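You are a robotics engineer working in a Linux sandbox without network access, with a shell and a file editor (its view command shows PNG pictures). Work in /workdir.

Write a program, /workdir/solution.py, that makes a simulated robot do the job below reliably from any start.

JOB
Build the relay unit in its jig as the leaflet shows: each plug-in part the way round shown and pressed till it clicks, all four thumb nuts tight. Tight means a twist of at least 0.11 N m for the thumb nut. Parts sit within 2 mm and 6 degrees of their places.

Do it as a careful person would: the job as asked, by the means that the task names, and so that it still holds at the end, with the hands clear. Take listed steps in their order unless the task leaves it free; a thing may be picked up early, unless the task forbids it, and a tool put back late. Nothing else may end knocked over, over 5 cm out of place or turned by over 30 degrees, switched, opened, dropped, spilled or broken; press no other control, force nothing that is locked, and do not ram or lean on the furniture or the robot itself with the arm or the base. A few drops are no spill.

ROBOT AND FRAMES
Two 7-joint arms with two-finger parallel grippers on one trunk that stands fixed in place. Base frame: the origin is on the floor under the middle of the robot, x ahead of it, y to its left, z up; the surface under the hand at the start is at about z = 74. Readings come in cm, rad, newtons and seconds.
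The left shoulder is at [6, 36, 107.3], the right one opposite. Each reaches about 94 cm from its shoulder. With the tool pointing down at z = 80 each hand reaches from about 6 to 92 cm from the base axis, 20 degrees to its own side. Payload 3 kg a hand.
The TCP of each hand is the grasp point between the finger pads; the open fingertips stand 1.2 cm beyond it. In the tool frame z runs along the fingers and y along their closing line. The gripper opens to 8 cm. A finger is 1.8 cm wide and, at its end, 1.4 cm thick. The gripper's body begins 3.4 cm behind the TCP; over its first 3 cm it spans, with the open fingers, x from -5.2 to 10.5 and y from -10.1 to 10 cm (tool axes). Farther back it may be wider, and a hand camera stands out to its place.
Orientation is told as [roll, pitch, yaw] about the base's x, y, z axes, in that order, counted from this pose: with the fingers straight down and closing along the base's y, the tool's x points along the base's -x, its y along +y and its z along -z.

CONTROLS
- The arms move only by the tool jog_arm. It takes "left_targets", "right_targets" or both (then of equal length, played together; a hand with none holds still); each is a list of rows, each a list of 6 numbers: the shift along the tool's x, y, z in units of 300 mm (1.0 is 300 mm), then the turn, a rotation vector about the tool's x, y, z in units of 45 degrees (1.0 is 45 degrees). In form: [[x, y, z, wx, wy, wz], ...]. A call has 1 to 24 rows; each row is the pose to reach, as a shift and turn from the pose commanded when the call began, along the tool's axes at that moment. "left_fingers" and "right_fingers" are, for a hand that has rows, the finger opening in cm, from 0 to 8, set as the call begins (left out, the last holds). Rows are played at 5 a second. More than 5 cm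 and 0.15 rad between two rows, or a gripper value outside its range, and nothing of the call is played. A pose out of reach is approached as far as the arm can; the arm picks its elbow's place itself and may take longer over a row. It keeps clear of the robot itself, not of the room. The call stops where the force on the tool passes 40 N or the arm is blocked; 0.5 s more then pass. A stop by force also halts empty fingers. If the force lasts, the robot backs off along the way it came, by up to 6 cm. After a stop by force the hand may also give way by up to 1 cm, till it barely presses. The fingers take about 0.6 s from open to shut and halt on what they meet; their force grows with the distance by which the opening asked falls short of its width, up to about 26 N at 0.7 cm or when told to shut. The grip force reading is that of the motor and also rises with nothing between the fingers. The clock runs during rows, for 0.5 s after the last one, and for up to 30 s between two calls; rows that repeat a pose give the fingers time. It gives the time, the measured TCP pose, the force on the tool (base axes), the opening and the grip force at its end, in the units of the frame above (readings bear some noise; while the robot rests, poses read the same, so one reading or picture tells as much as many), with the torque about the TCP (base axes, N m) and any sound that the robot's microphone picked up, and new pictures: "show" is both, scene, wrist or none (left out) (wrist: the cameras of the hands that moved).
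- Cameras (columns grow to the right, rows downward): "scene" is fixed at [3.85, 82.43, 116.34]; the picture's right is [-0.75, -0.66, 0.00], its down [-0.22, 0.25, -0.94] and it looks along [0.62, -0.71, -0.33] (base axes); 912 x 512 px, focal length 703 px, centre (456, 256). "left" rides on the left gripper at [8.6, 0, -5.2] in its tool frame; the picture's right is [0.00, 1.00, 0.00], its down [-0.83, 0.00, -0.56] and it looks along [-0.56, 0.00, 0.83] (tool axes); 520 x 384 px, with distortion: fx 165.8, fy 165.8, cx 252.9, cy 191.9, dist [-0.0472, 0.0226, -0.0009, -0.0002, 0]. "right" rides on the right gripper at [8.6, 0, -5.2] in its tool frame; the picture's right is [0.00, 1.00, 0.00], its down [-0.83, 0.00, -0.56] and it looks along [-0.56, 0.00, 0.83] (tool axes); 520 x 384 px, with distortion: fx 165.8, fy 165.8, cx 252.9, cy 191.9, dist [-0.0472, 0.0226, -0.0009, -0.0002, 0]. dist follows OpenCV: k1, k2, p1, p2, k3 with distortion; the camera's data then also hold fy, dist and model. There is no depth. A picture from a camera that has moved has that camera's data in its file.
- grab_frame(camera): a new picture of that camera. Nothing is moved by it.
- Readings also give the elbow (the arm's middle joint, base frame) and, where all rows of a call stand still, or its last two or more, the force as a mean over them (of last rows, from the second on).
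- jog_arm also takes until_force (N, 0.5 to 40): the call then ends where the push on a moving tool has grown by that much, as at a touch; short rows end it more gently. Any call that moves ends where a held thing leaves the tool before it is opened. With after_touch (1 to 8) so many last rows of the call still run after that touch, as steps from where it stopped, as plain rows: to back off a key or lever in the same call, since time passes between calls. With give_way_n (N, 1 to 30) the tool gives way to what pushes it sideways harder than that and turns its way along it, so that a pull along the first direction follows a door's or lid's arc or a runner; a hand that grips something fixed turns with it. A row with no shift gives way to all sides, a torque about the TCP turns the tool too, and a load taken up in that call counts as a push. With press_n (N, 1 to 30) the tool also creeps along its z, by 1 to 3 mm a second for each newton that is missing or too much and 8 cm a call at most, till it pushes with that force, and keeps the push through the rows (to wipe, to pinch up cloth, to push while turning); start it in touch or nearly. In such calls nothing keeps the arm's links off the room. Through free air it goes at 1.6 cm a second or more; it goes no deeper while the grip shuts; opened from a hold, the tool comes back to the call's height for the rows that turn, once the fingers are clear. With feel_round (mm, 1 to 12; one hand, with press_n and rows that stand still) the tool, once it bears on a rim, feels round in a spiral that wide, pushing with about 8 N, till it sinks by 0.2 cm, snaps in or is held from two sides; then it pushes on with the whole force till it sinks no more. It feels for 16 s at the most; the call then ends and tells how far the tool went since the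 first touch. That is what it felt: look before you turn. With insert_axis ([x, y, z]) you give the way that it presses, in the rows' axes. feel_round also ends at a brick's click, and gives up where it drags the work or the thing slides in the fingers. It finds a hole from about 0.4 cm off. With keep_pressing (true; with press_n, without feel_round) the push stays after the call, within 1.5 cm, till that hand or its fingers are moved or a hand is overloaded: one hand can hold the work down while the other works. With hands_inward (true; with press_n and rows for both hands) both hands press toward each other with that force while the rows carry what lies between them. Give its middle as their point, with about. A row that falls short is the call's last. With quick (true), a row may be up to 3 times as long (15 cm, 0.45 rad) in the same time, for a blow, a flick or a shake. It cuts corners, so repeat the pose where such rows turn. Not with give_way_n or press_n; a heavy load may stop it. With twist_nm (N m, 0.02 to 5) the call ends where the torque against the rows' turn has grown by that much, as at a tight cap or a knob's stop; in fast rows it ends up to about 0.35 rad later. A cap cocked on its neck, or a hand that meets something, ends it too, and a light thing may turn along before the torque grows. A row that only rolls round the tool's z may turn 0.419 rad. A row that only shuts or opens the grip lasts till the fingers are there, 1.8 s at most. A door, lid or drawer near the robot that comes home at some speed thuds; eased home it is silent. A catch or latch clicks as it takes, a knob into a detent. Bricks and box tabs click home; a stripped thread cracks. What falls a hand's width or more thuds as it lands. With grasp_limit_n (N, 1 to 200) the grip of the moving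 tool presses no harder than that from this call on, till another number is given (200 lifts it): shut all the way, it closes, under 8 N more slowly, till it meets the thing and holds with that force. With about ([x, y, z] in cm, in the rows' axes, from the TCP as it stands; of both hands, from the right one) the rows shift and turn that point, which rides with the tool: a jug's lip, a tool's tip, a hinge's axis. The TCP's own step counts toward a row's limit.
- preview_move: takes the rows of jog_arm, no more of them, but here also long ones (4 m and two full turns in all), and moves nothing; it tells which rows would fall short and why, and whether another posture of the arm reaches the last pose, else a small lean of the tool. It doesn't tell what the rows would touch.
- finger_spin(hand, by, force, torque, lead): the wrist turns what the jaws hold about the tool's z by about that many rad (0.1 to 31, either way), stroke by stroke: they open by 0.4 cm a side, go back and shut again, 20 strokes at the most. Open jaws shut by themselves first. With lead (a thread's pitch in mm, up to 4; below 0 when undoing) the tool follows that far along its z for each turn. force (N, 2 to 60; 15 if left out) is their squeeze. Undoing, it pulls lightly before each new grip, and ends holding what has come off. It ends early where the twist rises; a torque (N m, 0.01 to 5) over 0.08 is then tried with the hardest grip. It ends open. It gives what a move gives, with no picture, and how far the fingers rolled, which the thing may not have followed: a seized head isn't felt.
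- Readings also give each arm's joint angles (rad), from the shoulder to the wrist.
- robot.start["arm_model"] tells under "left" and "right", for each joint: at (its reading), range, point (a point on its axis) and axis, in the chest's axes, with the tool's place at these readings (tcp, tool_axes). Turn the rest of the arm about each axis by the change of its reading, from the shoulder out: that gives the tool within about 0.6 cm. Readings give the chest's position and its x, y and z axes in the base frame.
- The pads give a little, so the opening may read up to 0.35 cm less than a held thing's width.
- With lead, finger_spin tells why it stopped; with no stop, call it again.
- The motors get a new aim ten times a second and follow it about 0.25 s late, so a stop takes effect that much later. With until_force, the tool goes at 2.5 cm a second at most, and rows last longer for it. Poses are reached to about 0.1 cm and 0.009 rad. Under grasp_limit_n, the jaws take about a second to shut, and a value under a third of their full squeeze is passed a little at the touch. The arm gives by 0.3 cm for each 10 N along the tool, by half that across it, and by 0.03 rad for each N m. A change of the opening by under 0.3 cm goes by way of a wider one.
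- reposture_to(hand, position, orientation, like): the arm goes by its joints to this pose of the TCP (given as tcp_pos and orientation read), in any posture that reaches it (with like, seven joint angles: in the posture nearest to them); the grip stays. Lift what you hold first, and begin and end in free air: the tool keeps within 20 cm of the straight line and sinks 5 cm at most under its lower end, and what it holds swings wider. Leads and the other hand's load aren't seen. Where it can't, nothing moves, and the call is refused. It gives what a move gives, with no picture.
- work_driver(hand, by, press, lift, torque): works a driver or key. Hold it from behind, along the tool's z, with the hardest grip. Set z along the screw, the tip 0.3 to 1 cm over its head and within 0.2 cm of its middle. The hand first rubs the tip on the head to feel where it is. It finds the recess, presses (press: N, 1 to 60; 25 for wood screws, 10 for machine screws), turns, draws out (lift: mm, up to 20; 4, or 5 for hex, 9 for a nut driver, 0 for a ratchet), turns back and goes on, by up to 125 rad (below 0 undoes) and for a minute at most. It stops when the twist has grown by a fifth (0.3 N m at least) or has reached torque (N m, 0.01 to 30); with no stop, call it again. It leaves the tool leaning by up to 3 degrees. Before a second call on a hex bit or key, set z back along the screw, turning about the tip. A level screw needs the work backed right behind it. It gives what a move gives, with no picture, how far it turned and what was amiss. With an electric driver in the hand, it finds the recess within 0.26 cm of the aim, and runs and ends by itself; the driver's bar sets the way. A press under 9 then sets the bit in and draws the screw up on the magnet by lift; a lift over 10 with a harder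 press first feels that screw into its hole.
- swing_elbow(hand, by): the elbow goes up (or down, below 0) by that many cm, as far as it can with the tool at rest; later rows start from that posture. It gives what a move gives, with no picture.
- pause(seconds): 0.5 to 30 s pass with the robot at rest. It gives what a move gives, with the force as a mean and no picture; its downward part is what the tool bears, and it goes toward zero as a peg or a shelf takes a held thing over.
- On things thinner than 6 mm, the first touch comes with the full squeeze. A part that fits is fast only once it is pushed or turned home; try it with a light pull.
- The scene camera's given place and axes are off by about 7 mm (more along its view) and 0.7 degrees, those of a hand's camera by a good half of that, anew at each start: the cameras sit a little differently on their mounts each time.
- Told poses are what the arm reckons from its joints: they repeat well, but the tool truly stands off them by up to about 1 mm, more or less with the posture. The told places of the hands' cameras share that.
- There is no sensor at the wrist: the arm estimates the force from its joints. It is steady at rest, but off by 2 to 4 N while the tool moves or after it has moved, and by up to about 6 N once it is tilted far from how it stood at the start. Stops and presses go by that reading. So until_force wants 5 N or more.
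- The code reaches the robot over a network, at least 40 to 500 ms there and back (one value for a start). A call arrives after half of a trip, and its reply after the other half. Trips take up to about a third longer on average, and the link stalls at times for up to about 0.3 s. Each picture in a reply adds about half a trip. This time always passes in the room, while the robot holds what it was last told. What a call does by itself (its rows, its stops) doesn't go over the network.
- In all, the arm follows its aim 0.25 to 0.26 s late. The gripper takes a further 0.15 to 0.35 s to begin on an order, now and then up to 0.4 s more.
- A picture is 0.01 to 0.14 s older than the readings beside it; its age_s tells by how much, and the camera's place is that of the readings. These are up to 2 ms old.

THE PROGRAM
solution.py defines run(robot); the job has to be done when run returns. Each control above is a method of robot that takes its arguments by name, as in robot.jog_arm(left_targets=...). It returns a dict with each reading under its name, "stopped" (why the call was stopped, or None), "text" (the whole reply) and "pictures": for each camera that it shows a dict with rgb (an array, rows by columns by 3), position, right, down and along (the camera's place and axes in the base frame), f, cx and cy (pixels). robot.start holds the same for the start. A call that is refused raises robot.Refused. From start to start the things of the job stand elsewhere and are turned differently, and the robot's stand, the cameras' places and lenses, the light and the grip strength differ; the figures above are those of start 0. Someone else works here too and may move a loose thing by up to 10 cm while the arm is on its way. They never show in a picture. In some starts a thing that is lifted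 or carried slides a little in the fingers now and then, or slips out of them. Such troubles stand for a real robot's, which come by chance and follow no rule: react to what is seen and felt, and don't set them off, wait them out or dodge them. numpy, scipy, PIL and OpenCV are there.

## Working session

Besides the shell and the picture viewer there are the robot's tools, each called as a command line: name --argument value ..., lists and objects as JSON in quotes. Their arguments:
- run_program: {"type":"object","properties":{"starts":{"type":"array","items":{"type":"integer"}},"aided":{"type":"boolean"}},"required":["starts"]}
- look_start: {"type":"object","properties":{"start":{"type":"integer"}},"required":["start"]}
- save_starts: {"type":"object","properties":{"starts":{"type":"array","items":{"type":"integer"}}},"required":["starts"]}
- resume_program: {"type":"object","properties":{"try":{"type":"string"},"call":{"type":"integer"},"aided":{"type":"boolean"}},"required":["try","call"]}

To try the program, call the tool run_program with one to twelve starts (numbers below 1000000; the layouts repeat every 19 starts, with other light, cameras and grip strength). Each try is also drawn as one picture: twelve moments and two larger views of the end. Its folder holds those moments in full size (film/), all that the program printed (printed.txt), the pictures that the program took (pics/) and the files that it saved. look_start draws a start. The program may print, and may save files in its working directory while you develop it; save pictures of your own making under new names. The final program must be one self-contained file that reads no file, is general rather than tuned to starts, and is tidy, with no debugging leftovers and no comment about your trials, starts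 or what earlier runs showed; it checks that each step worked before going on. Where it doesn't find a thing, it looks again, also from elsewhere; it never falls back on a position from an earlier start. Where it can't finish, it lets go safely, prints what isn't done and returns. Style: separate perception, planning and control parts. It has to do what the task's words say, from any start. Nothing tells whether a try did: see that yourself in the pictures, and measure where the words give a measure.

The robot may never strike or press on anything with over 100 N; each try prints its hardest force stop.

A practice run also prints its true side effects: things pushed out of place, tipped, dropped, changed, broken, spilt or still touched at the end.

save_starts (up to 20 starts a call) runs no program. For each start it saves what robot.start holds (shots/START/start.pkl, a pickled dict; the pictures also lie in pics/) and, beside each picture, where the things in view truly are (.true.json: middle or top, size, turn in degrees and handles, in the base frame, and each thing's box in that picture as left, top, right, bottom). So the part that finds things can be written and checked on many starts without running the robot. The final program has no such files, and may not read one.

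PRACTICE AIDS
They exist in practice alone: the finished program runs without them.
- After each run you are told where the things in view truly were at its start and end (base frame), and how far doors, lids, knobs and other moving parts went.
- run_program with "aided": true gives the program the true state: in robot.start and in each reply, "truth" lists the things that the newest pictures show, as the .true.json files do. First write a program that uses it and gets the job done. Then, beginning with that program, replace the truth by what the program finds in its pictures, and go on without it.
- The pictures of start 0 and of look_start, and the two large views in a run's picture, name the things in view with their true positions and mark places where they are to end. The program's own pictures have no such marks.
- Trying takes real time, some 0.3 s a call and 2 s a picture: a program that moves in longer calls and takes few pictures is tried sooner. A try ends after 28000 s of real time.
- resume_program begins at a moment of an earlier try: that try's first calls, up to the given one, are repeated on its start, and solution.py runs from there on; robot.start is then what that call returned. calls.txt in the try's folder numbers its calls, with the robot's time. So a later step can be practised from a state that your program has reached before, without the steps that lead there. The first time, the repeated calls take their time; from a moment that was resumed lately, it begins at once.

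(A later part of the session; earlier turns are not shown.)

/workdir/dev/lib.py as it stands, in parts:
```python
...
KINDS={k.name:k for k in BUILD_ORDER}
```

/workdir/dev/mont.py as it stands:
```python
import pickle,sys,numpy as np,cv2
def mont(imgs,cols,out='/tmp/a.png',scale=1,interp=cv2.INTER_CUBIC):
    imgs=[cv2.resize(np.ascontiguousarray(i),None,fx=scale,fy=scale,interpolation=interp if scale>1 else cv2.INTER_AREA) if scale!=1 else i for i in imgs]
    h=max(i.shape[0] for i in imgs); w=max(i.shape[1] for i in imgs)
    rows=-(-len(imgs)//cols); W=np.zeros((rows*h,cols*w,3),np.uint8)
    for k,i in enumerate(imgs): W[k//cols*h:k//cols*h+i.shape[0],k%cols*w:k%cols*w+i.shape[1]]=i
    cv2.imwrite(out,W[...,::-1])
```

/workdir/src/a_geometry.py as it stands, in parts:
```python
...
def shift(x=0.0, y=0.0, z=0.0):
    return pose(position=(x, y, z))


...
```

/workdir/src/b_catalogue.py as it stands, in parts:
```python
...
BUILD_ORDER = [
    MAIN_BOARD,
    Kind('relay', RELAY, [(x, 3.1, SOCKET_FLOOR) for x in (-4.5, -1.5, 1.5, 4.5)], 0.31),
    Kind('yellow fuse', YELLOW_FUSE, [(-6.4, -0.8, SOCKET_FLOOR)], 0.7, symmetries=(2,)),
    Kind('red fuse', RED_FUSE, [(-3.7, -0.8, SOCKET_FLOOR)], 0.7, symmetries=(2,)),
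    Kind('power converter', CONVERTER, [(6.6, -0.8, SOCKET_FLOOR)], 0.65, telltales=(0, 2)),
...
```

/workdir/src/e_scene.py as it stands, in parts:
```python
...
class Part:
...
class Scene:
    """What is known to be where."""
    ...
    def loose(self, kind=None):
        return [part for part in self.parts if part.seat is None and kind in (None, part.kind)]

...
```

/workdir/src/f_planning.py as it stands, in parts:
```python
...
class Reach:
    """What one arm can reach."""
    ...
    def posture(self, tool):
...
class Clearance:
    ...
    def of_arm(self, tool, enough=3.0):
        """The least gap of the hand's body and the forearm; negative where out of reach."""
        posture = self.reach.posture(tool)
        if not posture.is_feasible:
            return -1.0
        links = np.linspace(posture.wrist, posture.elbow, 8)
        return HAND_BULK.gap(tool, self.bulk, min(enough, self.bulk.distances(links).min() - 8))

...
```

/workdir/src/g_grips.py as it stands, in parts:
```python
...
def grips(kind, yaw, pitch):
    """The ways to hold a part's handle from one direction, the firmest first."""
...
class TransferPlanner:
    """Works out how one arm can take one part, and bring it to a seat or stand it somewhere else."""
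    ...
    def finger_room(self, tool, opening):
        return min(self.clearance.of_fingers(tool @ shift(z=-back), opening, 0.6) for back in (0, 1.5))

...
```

```bash
cd /workdir && cat src/f_planning.py src/g_grips.py src/h_control.py
```

```text
# =============================================================================================
# Planning
# =============================================================================================

UPPER_ARM, FOREARM, FOREARM_BEND = 32.66, 39.28, np.radians(12.1)
WRIST_OFFSET, TOOL_LENGTH = 8.8, 20.7
HAND_BULK = Bulk(HAND_BODY)


@functools.lru_cache
def finger_bulk(opening):
    return Bulk([(fingers(opening), shift())])


@dataclass
class Posture:
    """An arm with its elbow up. The roll is the last joint's angle from its middle, in degrees."""
    elbow: np.ndarray
    wrist: np.ndarray
    stretch: float
    wrist_bend: float
    roll: float

    @property
    def is_feasible(self):
        return 27 < self.stretch < 70.6 and 17 < self.wrist_bend < 165 and abs(self.roll) < 152

    @property
    def strain(self):
        return float(ramp(self.stretch, 64, 70.6) + ramp(self.wrist_bend, 35, 17)
                     + ramp(abs(self.roll), 100, 160))


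class Reach:
    """What one arm can reach."""

    def __init__(self, side, readings):
        model = readings['arm_model'][side]
        self.side, self.sign = side, 1 if side == 'left' else -1
        self.shoulder = np.array(readings['chest position']) + model['point'][0]
        self.middle_yaw = self.sign * np.degrees(np.mean(model['range'][6]))

    def posture(self, tool):
        axis = tool[:3, 2]
        flange = tool[:3, 3] - TOOL_LENGTH * axis
        forearm = unit(unit((flange - self.shoulder) * [1, 1, 0]) - Z)
        for _ in range(8):
            back = -unit(forearm - (forearm @ axis) * axis)
            span = flange + WRIST_OFFSET * back - self.shoulder
            stretch, outwards = length(span), unit(span * [1, 1, 0])
            cosine = (FOREARM ** 2 + stretch ** 2 - UPPER_ARM ** 2) / (2 * FOREARM * stretch)
            slope = np.arcsin(span[2] / stretch) - np.arccos(np.clip(cosine, -1, 1))
            forearm = outwards * np.cos(slope - FOREARM_BEND) + Z * np.sin(slope - FOREARM_BEND)
        wrist = self.shoulder + span
        yaw = np.degrees(np.arctan2(back @ tool[:3, 1], back @ tool[:3, 0]))
        return Posture(wrist - FOREARM * (outwards * np.cos(slope) + Z * np.sin(slope)), wrist, stretch,
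                       np.degrees(np.arctan2(-forearm @ back, forearm @ axis)),
                       wrapped(yaw - self.middle_yaw))

    def coordinates(self, tool):
        """Position, tilt and yaw of the tool, the yaw counted the way that the wrist can go."""
        swing = np.cross(-Z, tool[:3, 2])
        tilt = unit(swing) * np.arctan2(length(swing), -tool[2, 2])
        yaw = heading(Rotation.from_rotvec(-tilt).apply(-tool[:3, 0]))
        posture = self.posture(tool)
        expected = heading(posture.wrist - self.shoulder) + self.middle_yaw + posture.roll
        return np.r_[tool[:3, 3], tilt[:2], np.radians(expected + wrapped(yaw - expected))]


def from_coordinates(values):
    return from_step(np.r_[values[:5], 0]) @ turn(Z, np.degrees(values[5])) @ DOWN


def along_path(corners, stride, angle):
    """Coordinates at even steps along straight legs; the first corner is left out."""
    steps = []
    for start, end in zip(corners, corners[1:]):
        count = int(np.ceil(max(length((end - start)[:3]) / stride, length((end - start)[3:]) / angle)))
        steps += [start + (end - start) * (k + 1) / count for k in range(count)]
    return steps


class Clearance:
    """Tells how much room an arm has among given obstacles."""

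    def __init__(self, reach, obstacles):
        self.reach, self.bulk = reach, Bulk(obstacles)

    def of_fingers(self, tool, opening, enough=2.0):
        return finger_bulk(round(opening, 1)).gap(tool, self.bulk, enough)

    def of_arm(self, tool, enough=3.0):
        """The least gap of the hand's body and the forearm; negative where out of reach."""
        posture = self.reach.posture(tool)
        if not posture.is_feasible:
            return -1.0
        links = np.linspace(posture.wrist, posture.elbow, 8)
        return HAND_BULK.gap(tool, self.bulk, min(enough, self.bulk.distances(links).min() - 8))

    def of_all(self, tool, opening, load=None, enough=2.0):
        gap = min(self.of_arm(tool, enough), self.of_fingers(tool, opening, enough))
        return gap if load is None else min(gap, load.gap(tool, self.bulk, enough))

    def route(self, start, goal, opening, load=None, least_height=0.0):
        """Corners of a low, free way between two tool poses, or None."""
        first, last = self.reach.coordinates(start), self.reach.coordinates(goal)
        tight = [self.of_all(tool, opening, load) - 0.15 for tool in (start, goal)]

        @functools.lru_cache(None)
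        def is_free(one, other):
            for values in along_path([np.array(one), np.array(other)], 1.5, 0.15):
                needed = min(1.3, *(gap + 0.25 * length((values - end)[:2]) + 2 * length((values - end)[3:])
                                    for gap, end in zip(tight, (first, last))))
                if self.of_all(from_coordinates(values), opening, load) < needed:
                    return False
            return True

        def drawn_in(values, distance, height):
            towards = unit((self.reach.shoulder - values[:3]) * [1, 1, 0])
            far = ramp(length((self.reach.shoulder - values[:3])[:2]), 40, 62)
            return np.r_[values[:2] + distance * far * towards[:2], height, values[3:]]

        for rise, distance, upright in sorted(
                itertools.product((0, 2, 4, 7, 11, 17), (0, 6, 14, 24), (False, True)),
                key=lambda way: way[0] + 0.6 * way[1] + 5 * way[2]):
            height = max(first[2], last[2], least_height) + rise
            ends = [[drawn_in(end, 0, min(height, end[2] + 4) if distance else height),
                     drawn_in(end, distance, height)] for end in (first, last)]
            middle = (ends[0][1] + ends[1][1]) / 2 * [1, 1, 1, not upright, not upright, 1]
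            corners = [first, *ends[0], middle, *ends[1][::-1], last]
            if all(is_free(tuple(one), tuple(other)) for one, other in zip(corners, corners[1:])):
                return corners
        return None

    def viewpoints(self, target, distance, yaw, pitch, opening=8.0):
        """Free tool poses that aim the hand's camera at a point, nearest to the wish first."""
        choices = itertools.product(range(-180, 180, 20), (0, -15, 15, -30, 30, -45), (0, 3, 7, 12))
        for swing, tip, farther in sorted(choices, key=lambda c: abs(c[0]) / 12 + abs(c[1]) / 8 + c[2]):
            tool = turn(Z, yaw + swing) @ turn(Y, pitch + tip) @ DOWN
            tool[:3, 3] = target - carry(tool @ HAND_CAMERA, (distance + farther) * Z)
            if abs(pitch + tip) <= 35 and self.of_all(tool, opening) >= 1.5:
                yield tool


FINGERTIP, RELEASE_SLACK = 1.2, 0.45
PAD_POINTS = np.array([(x, 0, 0.33 + z) for x in spread(0.8, 0.2) for z in spread(0.87, 0.1)])


@dataclass(eq=False)
class Grip:
    """A way to hold a part: the tool's pose in the part's frame, and how deep the fingers reach."""
    tool: np.ndarray
    width: float
    depth: float
    cost: float


@dataclass
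class Transfer:
    """A plan to take a part to its seat or, with no seat, to a spot where it is easier to grip."""
    side: str
    part: Part
    grip: Grip
    goal: np.ndarray
    cost: float
    seat: tuple = None


def grip_yaws(kind):
    return range(0, 360, 15 if kind.is_round else 90)


@functools.lru_cache(None)
def grips(kind, yaw, pitch):
    """The ways to hold a part's handle from one direction, the firmest first."""
    half = kind.handle.half[[1, 0, 2] if yaw % 180 == 90 else [0, 1, 2]]
    facing, result = turn(Y, pitch) @ DOWN, []
    surface = (half / np.maximum(abs(facing[:3, 2]), 1e-6)).min()
    for depth, aside in itertools.product((1.55, 1.2, 0.9, 0.65, 0.4), (0, -0.4, 0.4, -0.8, 0.8, -1.2, 1.2)):
        local = facing @ shift(aside, 0, depth - surface - FINGERTIP)
        contact = (abs(carry(local, PAD_POINTS)) < half).all(1).mean()
        off_axis = kind.is_round and aside and abs(np.cos(np.radians(pitch))) > 0.75
        if contact > 0.1 and depth <= 2 * surface + 0.01 and not off_axis and not (kind.is_plate and aside):
            result.append(Grip(shift(*kind.handle.centre) @ turn(Z, yaw) @ local, 2 * half[1], depth,
                               0.8 / contact + abs(aside)))
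    if kind.is_plate:
        plate = Bulk([(Shape([solid for solid in kind.shape.solids if solid is not kind.handle], 50), shift())])
        result = [grip for grip in result if finger_bulk(round(grip.width + 1.4, 1)).gap(grip.tool, plate) > 0.18]
    return sorted(result, key=lambda grip: grip.cost)


class TransferPlanner:
    """Works out how one arm can take one part, and bring it to a seat or stand it somewhere else."""

    def __init__(self, reach, scene, part, also_avoid):
        self.reach, self.scene, self.part, self.kind = reach, scene, part, part.kind
        self.clearance = Clearance(reach, scene.things(part) + also_avoid)

    def arm_cost(self, tool):
        """How awkward it is for the arm to come to a pose and leave it; inf where it can't."""
        room = np.inf
        for each in (tool, tool @ shift(z=-3.5), shift(z=5) @ tool):
            room = min(room, self.clearance.of_arm(each))
            if room < 0.25:
                return np.inf
        return 2 * ramp(room, 1.2, 0.25) + 1.5 * self.reach.posture(tool).strain

    def finger_room(self, tool, opening):
        return min(self.clearance.of_fingers(tool @ shift(z=-back), opening, 0.6) for back in (0, 1.5))

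    def opening_for(self, grip):
        """The widest handy opening with which to come down round the part, and the room that it leaves."""
        tool = self.part.pose @ grip.tool
        most = self.finger_room(tool, grip.width + 0.5)
        roomy = [slack for slack in (1.4, 0.9) if most > 0 and self.finger_room(tool, grip.width + slack) > min(most - 0.03, 0.25)]
        return grip.width + max([0.5, *roomy]), most

    def pick_cost(self, grip):
        cost = grip.cost + self.arm_cost(self.part.pose @ grip.tool)
        opening, room = self.opening_for(grip) if np.isfinite(cost) else (0, 0)
        return cost + ramp(room, 0.35, 0.1) + ramp(opening - grip.width, 1.4, 0.5) if room > 0.1 else np.inf

    def put_cost(self, tool, width):
        room = self.finger_room(tool, width + RELEASE_SLACK) if self.reach.posture(tool).is_feasible else 0
        return self.arm_cost(tool) + ramp(room, 0.4, 0.1) if room > 0.08 else np.inf

    def to_seat(self, seat, limit=np.inf):
        """The best transfer straight to a seat, if one costs less than the limit."""
        kind, best = self.kind, None
        most_lean = 0 if kind is THUMB_NUT else 40 if kind.is_plate else 20
        far = ramp(-self.reach.sign * self.part.middle[1], -10, 30)
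        choices = [(far + abs(pitch) / 10, grip) for pitch in range(-most_lean, most_lean + 1, 10)
                   for yaw in grip_yaws(kind) for grip in grips(kind, yaw, pitch)[:6]]
        goals = [self.scene.jig @ shift(*seat) @ turn(Z, spin)
                 for spin in range(0, 360, 15 if kind.is_round else 180 if kind.symmetries else 360)]

        @functools.lru_cache(None)
        def put_cost(numbers, width):
            tool = np.reshape(numbers, (4, 4))
            return self.put_cost(tool, width) + self.arm_cost(shift(z=kind.entry) @ tool) / 2

        def cost_of(grip, goal):
            return put_cost(tuple((goal @ grip.tool).round(4).ravel()), grip.width)

        for cost, grip in sorted(choices, key=lambda choice: choice[0] + choice[1].cost):
            if cost + grip.cost < limit and self.reach.posture(self.part.pose @ grip.tool).is_feasible:
                goal = min(goals, key=functools.partial(cost_of, grip))
                cost += cost_of(grip, goal)
                cost += self.pick_cost(grip) if cost + grip.cost < limit else np.inf
                if cost < limit:
                    best, limit = Transfer(self.reach.side, self.part, grip, goal, cost, seat), cost - 0.05
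        return best

    def free_spots(self):
        """Points on the open bench in front of the jig, the handiest first."""
        spots = np.array([(x, y, 0) for x in range(-39, 43, 3) for y in range(-31, -12, 3)], float)
        spots = spots[np.argsort(length(spots - (-12 * self.reach.sign, -17, 0)))]
        spots = carry(self.scene.bench, spots[spots[:, 1] - self.kind.shape.radius > BENCH_FRONT])
        room = Bulk(self.scene.things(self.part)[1:]).distances(spots + 0.3 * Z).min(0)
        return spots[room > min(self.kind.shape.radius + 2.5, room.max() - 0.5)][:14]

    def spot_for(self, grip, rest):
        """A free pose in which the part, turned by rest and then about the vertical, can be set down."""
        lowest = Bulk([(self.kind.shape, rest)]).low[2]
        tool = shift(z=-lowest) @ rest @ grip.tool
        if (carry(tool, HAND_BULK.points)[:, 2].min() < 0.25
                or carry(tool, finger_bulk(round(grip.width, 1)).points)[:, 2].min() < 0.1):
            return None
        yaws = [self.reach.sign * yaw - heading(tool[:3, 1]) + 90 for yaw in (-90, -60, -120, 0, -30, 30, 60, 90, -150)]
        goals = (shift(*spot - lowest * Z) @ turn(Z, yaw) @ rest for spot in self.free_spots for yaw in yaws)
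        best, least = None, np.inf
        for count, goal in enumerate(goals):
            tool = goal @ grip.tool
            outwards = unit((tool[:3, 3] - self.reach.shoulder) * [1, 1, 0]) @ tool[:3, 2]
            cost = self.put_cost(tool, grip.width) + 0.02 * count if outwards < 0.55 else np.inf
            best, least = (goal, cost) if cost < least else (best, least)
            if best is not None and count > 2 * len(yaws):
                break
        return best

    def to_spot(self, limit=np.inf):
        """The best transfer that stands the part upright in the open; one on its head is laid on its side."""
        kind, choices = self.kind, []
        tilts = (90, 94) if lean(self.part.pose) > 135 else (0, 10, 20, 28) if kind is THUMB_NUT else (0, 4)
        for yaw, pitch in itertools.product(grip_yaws(kind), range(-180, 180, 3)):
            facing = self.part.pose @ turn(Z, yaw) @ turn(Y, pitch)
            for tilt in tilts if lean(facing) < 62 else ():
                slant = abs(pitch) - tilt
                rest = turn(Y, -np.sign(pitch) * tilt) @ turn(Z, -yaw)
                cost = (lean(facing) + slant) / 30 + (tilt - tilts[0]) / 8 + 6 * abs(facing[2, 1])
                choices += [(cost, grip, rest) for grip in grips(kind, yaw, pitch) if 0 <= slant < 66]
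        best, far = None, ramp(-self.reach.sign * self.part.middle[1], -10, 30)
        for cost, grip, rest in sorted(choices, key=lambda choice: choice[0] + choice[1].cost):
            cost += far + (self.pick_cost(grip) if cost + far + grip.cost < limit else np.inf)
            goal = self.spot_for(grip, rest) if cost < limit else None
            cost += np.inf if goal is None else self.put_cost(goal @ grip.tool, grip.width)
            if cost < limit:
                best, limit = Transfer(self.reach.side, self.part, grip, goal, cost), cost - 0.3
        return best


def in_the_way(scene, part, place):
    """The loose parts that a part would meet between a pose and 6 cm above it."""
    bulk = Bulk([(part.kind.shape, shift())])
    return [other for other in scene.loose() if other is not part and length(other.middle - place[:3, 3]) < 24
            and any(bulk.gap(shift(z=rise) @ place, Bulk([other.placed]), 0.5) < -0.03
                    for rise in np.arange(0.5, 6, 0.35))]


def plan_transfer(scene, kind, planners_for):
    """The next move towards fitting a part of this kind, or None. planners_for gives one for each arm."""
    def cheapest(parts, method):
        best = None
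        for planner in (each for part in parts for each in planners_for(part)):
            best = method(planner, best.cost if best else np.inf) or best
        return best

    seat, parts = scene.open_seats(kind)[0], scene.loose(kind)
    transfer = (cheapest(parts, lambda planner, limit: planner.to_seat(seat, limit))
                or cheapest(parts, TransferPlanner.to_spot))
    if transfer is None:
        neighbours = [other for other in scene.loose() for part in parts if other.kind is not kind
                      and Bulk([other.placed]).distances(part.middle[None]).min() < 9]
        return cheapest(neighbours, TransferPlanner.to_spot)
    blocking = [other for place in (transfer.part.pose, transfer.goal)
                for other in in_the_way(scene, transfer.part, place)]
    return cheapest(blocking, TransferPlanner.to_spot) or transfer


# =============================================================================================
# Control
# =============================================================================================

ROW_UNITS = np.array([30, 30, 30, np.pi / 4, np.pi / 4, np.pi / 4])
MOST_ROWS = 24


class Setback(Exception):
    """A step did not go as planned; it may be tried again after a fresh look."""


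class Link:
    """The calls to the robot, its newest readings, and the sounds that it has heard."""

    def __init__(self, robot):
        self.robot, self.readings, self.sounds = robot, dict(robot.start), []

    def call(self, control, **arguments):
        try:
            reply = getattr(self.robot, control)(**arguments)
        except self.robot.Refused as refusal:
            raise Setback(f'{control} was refused: {refusal}') from refusal
        self.readings.update(reply)
        self.sounds += [line for line in reply['text'].splitlines() if line.startswith('heard')]
        return reply


class Arm:
    """Moves one hand to poses in the base frame. Its bias makes it agree with the other arm."""

    def __init__(self, link, side):
        self.link, self.side = link, side
        self.reach, self.bias = Reach(side, link.readings), np.zeros(3)
        self.aim = self.tool

    def reading(self, name):
        return np.array(self.link.readings[f'{self.side}_{name}'])

    @property
    def tool(self):
        rotation = Rotation.from_euler('xyz', self.reading('orientation')).as_matrix()
        return pose(rotation, self.reading('tcp_pos') + self.bias) @ DOWN

    @property
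    def opening(self):
        return float(self.reading('gripper_width'))

    def play(self, poses, opening=None, **options):
        """One call through the poses; keeps track of the pose that the robot is commanded to."""
        rows = [(step_between(self.aim, each) / ROW_UNITS).tolist() for each in poses]
        if opening is not None:
            options[f'{self.side}_fingers'] = float(np.clip(opening, 0, 8))
        reply = self.link.call('jog_arm', **{f'{self.side}_targets': rows}, **options)
        miss = step_between(poses[-1], self.tool)
        if reply['stopped'] or 'press_n' in options or length(miss[:3]) > 0.5 or length(miss[3:]) > 0.03:
            self.aim = self.tool
        else:
            drift = min(1.0, 0.25 + separation(self.aim, poses[-1])[0] / 25)
            self.aim = poses[-1] @ from_step(miss * np.repeat([drift, 0.3], 3))
        return reply

    def follow(self, poses, opening=None, settle=1):
        """Moves through the poses, and raises if the hand doesn't get there."""
        poses = [*poses, *[poses[-1]] * settle]
        for first in range(0, len(poses), MOST_ROWS):
            batch = poses[first:first + MOST_ROWS]
            reply = self.play(batch, opening)
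            distance, angle = separation(self.tool, batch[-1])
            if reply['stopped'] or distance > 0.9 or angle > 3:
                raise Setback(f'the {self.side} hand fell short: {reply["stopped"] or "out of reach"}')

    def line(self, goal, stride):
        step = step_between(self.aim, goal)
        count = int(np.ceil(max(length(step[:3]) / stride, length(step[3:]) / 0.1, 1)))
        return [self.aim @ from_step(step * (k + 1) / count) for k in range(count)]

    def move(self, goal, stride=1.5, opening=None, settle=1):
        self.follow(self.line(goal, stride), opening, settle)

    def travel(self, corners, stride, opening=None, settle=1):
        """Follows a route, setting off and arriving gently."""
        steps = [corners[0], *along_path(corners, stride, 0.13)]
        if len(steps) > 2:
            steps = [steps[0], 0.6 * steps[0] + 0.4 * steps[1], *steps[1:-1],
                     0.4 * steps[-2] + 0.6 * steps[-1], steps[-1]]
        self.follow([from_coordinates(values) for values in steps[1:] or steps], opening, settle)

    def set_fingers(self, opening, **options):
        self.play([self.aim], opening, **options)

    def feel(self, goal, force, stride=0.3):
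        """Moves towards a pose till something pushes back; tells whether something did."""
        poses = self.line(goal, stride)
        return any(self.play(poses[first:first + MOST_ROWS], until_force=force)['stopped']
                   for first in range(0, len(poses), MOST_ROWS))

    def feel_round(self, force):
        """Presses down and feels round for the hole under what the hand holds."""
        self.play([self.aim] * 3, press_n=force, feel_round=4, insert_axis=(-self.aim[2, :3]).tolist())


class Camera:
    """Takes pictures with one hand's camera."""

    def __init__(self, arm):
        self.arm, self.mount, self.offsets, self.gains = arm, np.eye(4), [], np.ones(3, np.float32)

    def look(self, scene=None):
        arm = self.arm
        picture = arm.link.call('grab_frame', camera=arm.side)['pictures'][arm.side]
        self.offsets.append(picture['position'] + arm.bias - (arm.tool @ HAND_CAMERA)[:3, 3])
        view = View(picture, arm.side, arm.opening, np.mean(self.offsets, 0) - arm.bias, self.mount)
        gains = scene and mat_gains(view, scene.bench, scene.things())
        view.gains = self.gains = self.gains if gains is None else gains
        return view
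```

```bash
cd /workdir && cat dev/lib.py dev/t_plan.py dev/t_find.py dev/x3.py dev/mkcal.py dev/last.sh; ls runs | tail -20
```

```text
import sys,glob,pickle,json,time,os
os.environ.setdefault('OPENBLAS_NUM_THREADS','1')
sys.path.insert(0,'/workdir/dev')
from mont import mont
for _f in sorted(glob.glob('/workdir/src/*.py')): exec(compile(open(_f).read(),_f,'exec'))
np.set_printoptions(precision=3,suppress=True,linewidth=170)
def overlay(view,items,zoom=4,pad=12,others=(),size=None):
    px=np.vstack([view.project(carry(p,s.corners)) for s,p in items])
    lo=np.clip(px.min(0)-pad,0,view.size-8).astype(int); hi=np.maximum(np.clip(px.max(0)+pad,0,view.size).astype(int),lo+8)
    if size: zoom=size/max(hi-lo)
    im=cv2.resize(view.raw[lo[1]:hi[1],lo[0]:hi[0]],None,fx=zoom,fy=zoom,interpolation=cv2.INTER_CUBIC)
    for s,p in items:
        e=visible_edges(view,s,p,others)
        if e is None: continue
        for q in e[1]:
            c=((q-lo+.5)*zoom-.5); cv2.circle(im,(int(c[0]*8),int(c[1]*8)),5,(255,0,255),-1,cv2.LINE_AA,3)
    return im[::-1,::-1].copy()
def shape_fit(groups,make,par,free,mounts,iters=(4,3,2,1.5,1.5),fit_mount=False,vsd=(.05,.1),verbose=True,psd=[2,2,2,.3,.3,.3]):
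    """groups: list of [views,pose]; joint fit of poses, per-view error, shape parameters, mounts"""
    par=dict(par); cams=sorted(mounts); V=[(g,v) for g in range(len(groups)) for v in groups[g][0]]
    dv=np.zeros((len(V),6)); n=6*len(groups)+6*len(cams)+6*len(V)+len(free); o1=6*len(groups); o2=o1+6*len(cams); o3=o2+6*len(V)
    for reach in iters:
        sh=make(par); alt=[make(dict(par,**{k:par[k]+1e-2})) for k in free]; J=[];O=[];W=[]
        for i,(g,v) in enumerate(V):
            key=getattr(v,'key',v.side)
            v.pose=v.told@mounts[key]@from_step(dv[i]); P=groups[g][1]
            m=match_edges(v,sh,P,reach)
            if m is None: continue
            j=np.zeros((len(m.points),n)); j[:,6*g:6*g+6]=leverage(m,P); c=cams.index(key)
            j[:,o1+6*c:o1+6*c+6]=j[:,o2+6*i:o2+6*i+6]=-leverage(m,v.pose)
            loc=carry(inverse(P),m.points); u=(loc-sh.centres[m.solids])/sh.halves[m.solids]
            for k,a in enumerate(alt): j[:,o3+k]=(((a.centres[m.solids]+u*a.halves[m.solids]-loc)/1e-2)*(m.slopes@P[:3,:3])).sum(1)
            J.append(j);O.append(m.offsets);W.append(m.weights)
        J=np.vstack(J);O=np.concatenate(O);W=np.concatenate(W)
        sd=np.r_[list(psd)*len(groups),([.4]*3+[.01]*3 if fit_mount else [1e-6]*6)*len(cams),([vsd[0]]*3+[np.radians(vsd[1])]*3)*len(V),[.3]*len(free)]
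        pull=np.zeros(n); pull[o2:o3]=-dv.ravel()
        st,inf=robust_solve(J,O,W,np.diag(sd**-2.),pull,.5*reach)
        for g in range(len(groups)): groups[g][1]=groups[g][1]@from_step(st[6*g:6*g+6])
        for c,k in enumerate(cams): mounts[k]=mounts[k]@from_step(st[o1+6*c:o1+6*c+6])
        dv+=st[o2:o3].reshape(-1,6)
        for k,f in enumerate(free): par[f]+=st[o3+k]
    e=np.sqrt(np.diag(np.linalg.inv(inf)))
    if verbose: print('res %.3f'%(1.48*np.median(abs(O-J@st)[W>.2])),' '.join('%s=%.3f(%.0f)'%(f,par[f],1000*e[o3+k]) for k,f in enumerate(free)))
    return par,dv
def survey(k):
    return pickle.load(open(sorted(glob.glob('/workdir/runs/01[0-2]_start%d/shots.pkl'%k))[-1],'rb'))
LAYOUTS=sorted(int(p.split('start')[1].split('/')[0]) for p in glob.glob('/workdir/runs/01[0-2]_start*/shots.pkl'))
def survey_views(k,cal=True):
    d=survey(k); out=[]; jigs={}; furn=[(s,d['bench']@p) for s,p in FURNITURE[1:]]+[(JIG,d['bench']@shift(z=1.2))]
    C=pickle.load(open('/tmp/cal.pkl','rb')) if cal else None
    for side in ('left','right'):
        ss=[s for s in d['shots'] if s['cam']==side]
        off=np.mean([s['position']-(s['T']@HAND_CAMERA)[:3,3] for s in ss],0)
        for s in ss:
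            v=View(s,side,s['w'],off,C[k,side][0] if cal else np.eye(4)); v.name=s['name']; v.gains=mat_gains(v,d['bench'],furn); out.append(v)
        if cal: jigs[side]=C[k,side][1]
    truth={}
    for s in d['shots']:
        for t in s['truth']: truth[t['name'],round(t['centre'][0]),round(t['centre'][1])]=t
    return out,(jigs if cal else d['bench']),list(truth.values())
NAMES={'relay':'plug-in relay','spacer':'long spacer'}
def world(k):
    vs,jigs,truth=survey_views(k); jig=jigs['left']; jig=shift(*jig[:2,3],75.2)@turn(Z,heading(jig[:,0])); b=jig@shift(z=-1.2)
    for v in vs: v.pose=v.told=jig@inverse(jigs[v.side])@v.pose
    L=find_leaflet([vs[i] for i in (0,6,13)],b,[]); world.leaflet=L
    return vs,b,[(s,b@p) for s,p in FURNITURE]+[(JIG,jig)]+[(s,L@p) for s,p in LEAFLET_BULK],truth
def crop(v,c,r,size=200):
    q=v.project(c); n=r*v.focal[0]/((c-v.eye)@v.pose[:3,2]); g=np.stack(np.meshgrid(*[np.linspace(n,-n,size)]*2),-1)+q
    return np.clip(cv2.remap(v.raw,np.float32(g),None,cv2.INTER_CUBIC)*v.gains,0,255).astype(np.uint8)
KINDS={k.name:k for k in BUILD_ORDER}
import sys; sys.path.insert(0,'/workdir/dev')
from lib import *
for k in map(int,sys.argv[1:]):
    f='/tmp/scene%d.pkl'%k
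    if not os.path.exists(f):
        vs,b,known,truth=world(k); sc=Scene(b@shift(z=1.2)); sc.leaflet=world.leaflet; sc.discover(vs)
        pickle.dump((sc.jig,sc.leaflet,[(p.kind.name,p.pose) for p in sc.parts]),open(f,'wb'))
    j,l,P=pickle.load(open(f,'rb')); sc=Scene(j); sc.leaflet=l; sc.parts=[Part(KINDS[n],p) for n,p in P]
    st=pickle.load(open('/workdir/shots/%d/start.pkl'%k,'rb')); R=[Reach(s,st) for s in ('left','right')]; out=[]; t00=time.time()
    for kind in BUILD_ORDER:
        n=0
        while sc.open_seats(kind) and n<8:
            n+=1; t0=time.time(); t=plan_transfer(sc,kind,lambda p:[TransferPlanner(r,sc,p,[]) for r in R]) if sc.loose(kind) else None
            if t is None: out.append('NONE:%s%s'%(kind.name,[(p.middle.round(1),round(lean(p.pose))) for p in sc.loose(kind)])); break
            a,c=(180-lean(q@t.grip.tool) for q in (t.part.pose,t.goal))
            if t.cost>5 or not t.seat or c>5 or time.time()-t0>4: out.append('%s%s:%s c%.1f(%.1f) %d/%d %.0fs'%('' if t.seat else '*',t.part.kind.name.split()[-1],t.side[0],t.cost,t.grip.cost,round(a),round(c),time.time()-t0))
            t.part.pose=t.goal if t.seat else shift(*t.goal[:2,3],74)@turn(Z,heading(t.goal[:,0])); t.part.seat=t.seat
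    print(k,len(P),'%.0fs'%(time.time()-t00),' | '.join(out),flush=True)
import sys; sys.path.insert(0,'/workdir/dev')
from lib import *
for k in map(int,sys.argv[1:]):
    vs,b,known,truth=world(k); t0=time.time(); L=inverse(b)@world.leaflet; L1=inverse(b)@find_leaflet(vs[:1],b,[]); print(k,'leaflet',L[:2,3].round(1),round(heading(L[:,0])),(L1-L)[:2,3].round(1)); out=[]; line=[]
    for plates in (True,False):
        ballot=Ballot(vs,known,b,(BENCH_LEFT,BENCH_FRONT,.3),(BENCH_RIGHT,BENCH_BACK,4))
        for kind in sorted(KINDS.values(),key=lambda q:len(q.telltales)):
            if kind.is_plate!=plates: continue
            S=find_parts(vs,ballot,kind,len(kind.seats),known)
            if len(S)<len(kind.seats): print(k,kind.name,'MISSING',len(kind.seats)-len(S))
            for s in S:
                c=carry(s.pose,kind.shape.middle); known.append((kind.shape,s.pose)); out.append((kind.name,s.pose))
                T=[t for t in truth if t['name']==NAMES.get(kind.name,kind.name)]
                t=min(T,key=lambda t:length(c-t['centre'])) if T else None; t=t if t and length(c-t['centre'])<3 else None
                dy=wrapped(heading(s.pose[:,0])-t['yaw']) if t else 0
                if kind.is_round or abs(s.pose[2,0])>.7: dy=0
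                elif kind.symmetries: dy=wrapped(2*dy)/2
                bad=(length(c-t['centre'])>.3 or abs(dy)>5 or min(abs(lean(s.pose)-t['tilt']),abs(180-lean(s.pose)-t['tilt']) if kind.name=='spacer' else 99)>6) if t else (kind.name!='thumb nut' or lean(s.pose)>8)
                if bad or s.quality<CERTAIN: print(k,'BAD' if bad else '',kind.name,c.round(1),'m%.2f s%.2f lean%.0f'%(s.gain/s.area,s.support,lean(s.pose)),*(((c-t['centre']).round(1),round(dy),t['tilt']) if t and bad else ()))
    print(k,'t %.0f'%(time.time()-t0)); pickle.dump((b,out),open('/tmp/found%d.pkl'%k,'wb'))

import pickle, time
LOG=open('log.txt','w')
def log(*a): print(*a,file=LOG,flush=True)
np.set_printoptions(precision=3,suppress=True,linewidth=170)
def run(robot):
    t0=time.time(); link=Link(robot); arms={s:Arm(link,s) for s in ('left','right')}; shots=[]
    def shot(arm,name):
        r=link.call('grab_frame',camera=arm.side); d=dict(r['pictures'][arm.side]); d.update(name=name,cam=arm.side,T=arm.tool,w=arm.opening,truth=r.get('truth'),q=arm.reading('joint angles')); shots.append(d)
        return View(d,arm.side,blockers=[(HAND_BODY[0][0],arm.tool),(fingers(8.,.4),arm.tool)])
    def plain(arm,T): arm.travel([arm.reach.coordinates(arm.aim),arm.reach.coordinates(T)],4.5,settle=3)
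    park=lambda a:shift(38,a.reach.sign*58,102)@turn(Z,0)@DOWN
    plain(arms['right'],park(arms['right']))
    L=arms['left']; plain(L,shift(56,10,106)@turn(Y,15)@DOWN); f=find_jig([shot(L,'over')],74); log(f.pose[:3,3],f.support)
    bench=shift(*f.pose[:2,3],74)@turn(Z,heading(f.pose[:,0]))
    obst=[(s,bench@p) for s,p in FURNITURE]+[(JIG,bench@shift(z=1.2)),(BENCH_TOP,bench@shift(z=5))]
    for side,m in (('left',-1),('right',1)):
        arm=arms[side]; C=Clearance(arm.reach,obst)
        for name,x,y,d,yaw,pitch in (('jig',0,0,22,0,-5),('jig',0,4,22,130,20),('jig',0,3,22,-50,25),('s',8,-22,26,40,30),('s',32,-18,26,100,20),('s',30,20,26,0,15),('s',42,2,26,20,25)):
            for T in C.viewpoints(carry(bench,[m*x,y,1]),d,m*yaw,pitch):
                t1=time.time(); r=C.route(arm.aim,T,8)
                if r: break
            t2=time.time(); arm.travel(r,4.5,settle=3); shot(arm,name); p=arm.reach.posture(arm.tool); log(side,arm.reach.coordinates(T),arm.reading('joint angles'),'%.2f %.0f'%(np.radians(p.wrist_bend),p.roll),p.elbow-arm.reading('elbow'),'%.2f'%(t2-t1))
        arm.travel(C.route(arm.aim,park(arm),8),4.5)
    pickle.dump(dict(shots=shots,bench=bench),open('shots.pkl','wb')); log(time.time()-t0,time.ctime())
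import sys; sys.path.insert(0,'/workdir/dev')
from lib import *
C={}
for k in LAYOUTS:
    vs,b,_=survey_views(k,False)
    for side in ('left','right'):
        C[k,side]=calibrate([v for v in vs if v.side==side],b@shift(z=1.2))
    print(k,*[np.r_[C[k,s][1][:3,3],np.degrees(step_between(turn(Z,-90),C[k,s][1])[3:])].round(2) for s in ('left','right')])
pickle.dump(C,open('/tmp/cal.pkl','wb'))
#!/bin/bash
cd /workdir; cat $(ls -d runs/* | tail -1)/log.txt
005_start1
006_start1
007_start1
008_start1
009_start1
010_start0
010_start14
010_start2
011_start1
011_start11
011_start12
011_start13
011_start15
011_start17
011_start3
011_start4
011_start5
011_start6
011_start8
011_start9
```

View /workdir/start0/pics/000_scene.png

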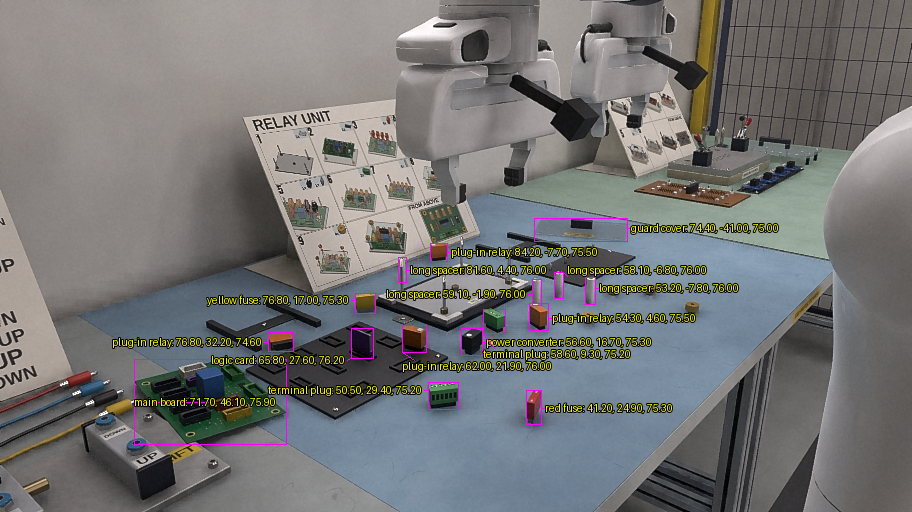

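```bash
cd /workdir && cat > /tmp/d1.py <<'E'
import sys; sys.path.insert(0,'/workdir/dev')
from lib import *
def load(k):
    j,l,P=pickle.load(open('/tmp/scene%d.pkl'%k,'rb')); sc=Scene(j); sc.leaflet=l; sc.parts=[Part(KINDS[n],p) for n,p in P]
    st=pickle.load(open('/workdir/shots/%d/start.pkl'%k,'rb')); return sc,[Reach(s,st) for s in ('left','right')]
sc,R=load(0)
for kind in BUILD_ORDER:
    for seat in kind.seats:
        p=sc.loose(kind)[0]; goal=sc.jig@shift(*seat)
        for r in R[:1]:
            pl=TransferPlanner(r,sc,p,[])
            row=[]
            for yaw in (0,90,180,270):
                g=grips(kind,yaw,0)
                if not g: row.append('-'); continue
                g=g[0]; T=goal@g.tool
                row.append('y%d d%.2f f%.2f a%.2f s%.2f'%(yaw,g.depth,pl.finger_room(T,g.width+.45),pl.clearance.of_arm(T),r.posture(T).strain))
            print(kind.name,' | '.join(row))
        p.pose=goal;p.seat=seat
E
python3 /tmp/d1.py; ls /tmp/scene*
```

```text
main board y0 d1.55 f0.60 a3.00 s0.00 | y90 d1.55 f0.60 a2.14 s0.00 | y180 d1.55 f0.60 a-1.00 s1.00 | y270 d1.55 f0.60 a2.14 s0.14
relay y0 d1.55 f0.60 a1.43 s0.06 | y90 d1.55 f0.21 a1.38 s0.06 | y180 d1.55 f0.60 a-1.00 s1.01 | y270 d1.55 f0.21 a1.38 s0.27
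relay y0 d1.55 f-0.58 a3.00 s0.24 | y90 d1.55 f0.17 a1.38 s0.24 | y180 d1.55 f-0.58 a-1.00 s1.23 | y270 d1.55 f0.17 a1.38 s0.41
relay y0 d1.55 f-0.58 a2.63 s0.43 | y90 d1.55 f0.17 a1.38 s0.43 | y180 d1.55 f-0.58 a-1.00 s1.43 | y270 d1.55 f0.17 a1.38 s0.57
relay y0 d1.55 f0.60 a1.43 s0.64 | y90 d1.55 f0.17 a1.38 s0.64 | y180 d1.55 f0.60 a-1.00 s1.64 | y270 d1.55 f0.17 a1.38 s0.75
yellow fuse y0 d1.55 f0.11 a1.08 s0.00 | y90 d1.55 f0.44 a1.90 s0.00 | y180 d1.55 f0.11 a-1.00 s0.95 | y270 d1.55 f0.44 a1.90 s0.22
red fuse y0 d1.55 f-0.53 a1.59 s0.00 | y90 d1.55 f0.27 a1.90 s0.00 | y180 d1.55 f-0.53 a-1.00 s0.98 | y270 d1.55 f0.27 a1.90 s0.18
power converter y0 d1.55 f-0.07 a0.98 s0.29 | y90 d1.55 f0.35 a1.84 s0.29 | y180 d1.55 f-0.07 a-1.00 s1.29 | y270 d1.55 f0.35 a1.84 s0.36
logic card y0 d1.55 f-0.62 a1.94 s0.06 | y90 d1.55 f0.27 a2.14 s0.06 | y180 d1.55 f-0.62 a-1.00 s1.06 | y270 d1.55 f0.27 a2.14 s0.15
terminal plug y0 d1.55 f-0.13 a1.85 s0.00 | y90 d1.55 f-0.07 a0.79 s0.00 | y180 d1.55 f-0.13 a-1.00 s1.00 | y270 d1.55 f-0.07 a0.79 s0.15
terminal plug y0 d1.55 f-0.38 a1.85 s0.00 | y90 d1.55 f-0.07 a0.79 s0.00 | y180 d1.55 f-0.38 a-1.00 s1.00 | y270 d1.55 f-0.07 a0.79 s0.08
spacer y0 d1.55 f0.56 a2.06 s0.12 | y90 d1.55 f-0.18 a2.06 s0.12 | y180 d1.55 f0.56 a-1.00 s1.03 | y270 d1.55 f-0.18 a2.06 s0.37
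spacer y0 d1.55 f0.56 a-1.00 s1.00 | y90 d1.55 f-0.18 a-1.00 s1.00 | y180 d1.55 f0.56 a-1.00 s2.00 | y270 d1.55 f-0.18 a-1.00 s1.09
spacer y0 d1.55 f0.23 a2.06 s0.00 | y90 d1.55 f0.56 a2.06 s0.00 | y180 d1.55 f0.23 a-1.00 s0.95 | y270 d1.55 f0.56 a2.06 s0.22
spacer y0 d1.55 f0.32 a2.06 s0.00 | y90 d1.55 f0.56 a2.06 s0.00 | y180 d1.55 f0.32 a-1.00 s1.00 | y270 d1.55 f0.56 a2.06 s0.02
guard cover y0 d1.55 f0.60 a3.00 s0.00 | y90 d1.55 f0.60 a3.00 s0.00 | y180 d1.55 f0.60 a-1.00 s1.00 | y270 d1.55 f0.60 a3.00 s0.14
thumb nut y0 d0.90 f0.38 a3.00 s0.09 | y90 d0.90 f0.38 a3.00 s0.09 | y180 d0.90 f0.38 a-1.00 s1.00 | y270 d0.90 f0.38 a3.00 s0.34
thumb nut y0 d0.90 f0.38 a3.00 s0.99 | y90 d0.90 f0.38 a3.00 s0.99 | y180 d0.90 f0.38 a-1.00 s1.99 | y270 d0.90 f0.38 a3.00 s1.08
thumb nut y0 d0.90 f0.38 a3.00 s0.00 | y90 d0.90 f0.38 a3.00 s0.00 | y180 d0.90 f0.38 a-1.00 s0.95 | y270 d0.90 f0.38 a3.00 s0.22
thumb nut y0 d0.90 f0.38 a3.00 s0.00 | y90 d0.90 f0.38 a3.00 s0.00 | y180 d0.90 f0.38 a-1.00 s1.00 | y270 d0.90 f0.38 a3.00 s0.02
/tmp/scene0.pkl
/tmp/scene1.pkl
/tmp/scene11.pkl
/tmp/scene12.pkl
/tmp/scene13.pkl
/tmp/scene14.pkl
/tmp/scene15.pkl
/tmp/scene17.pkl
/tmp/scene2.pkl
/tmp/scene9.pkl
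```

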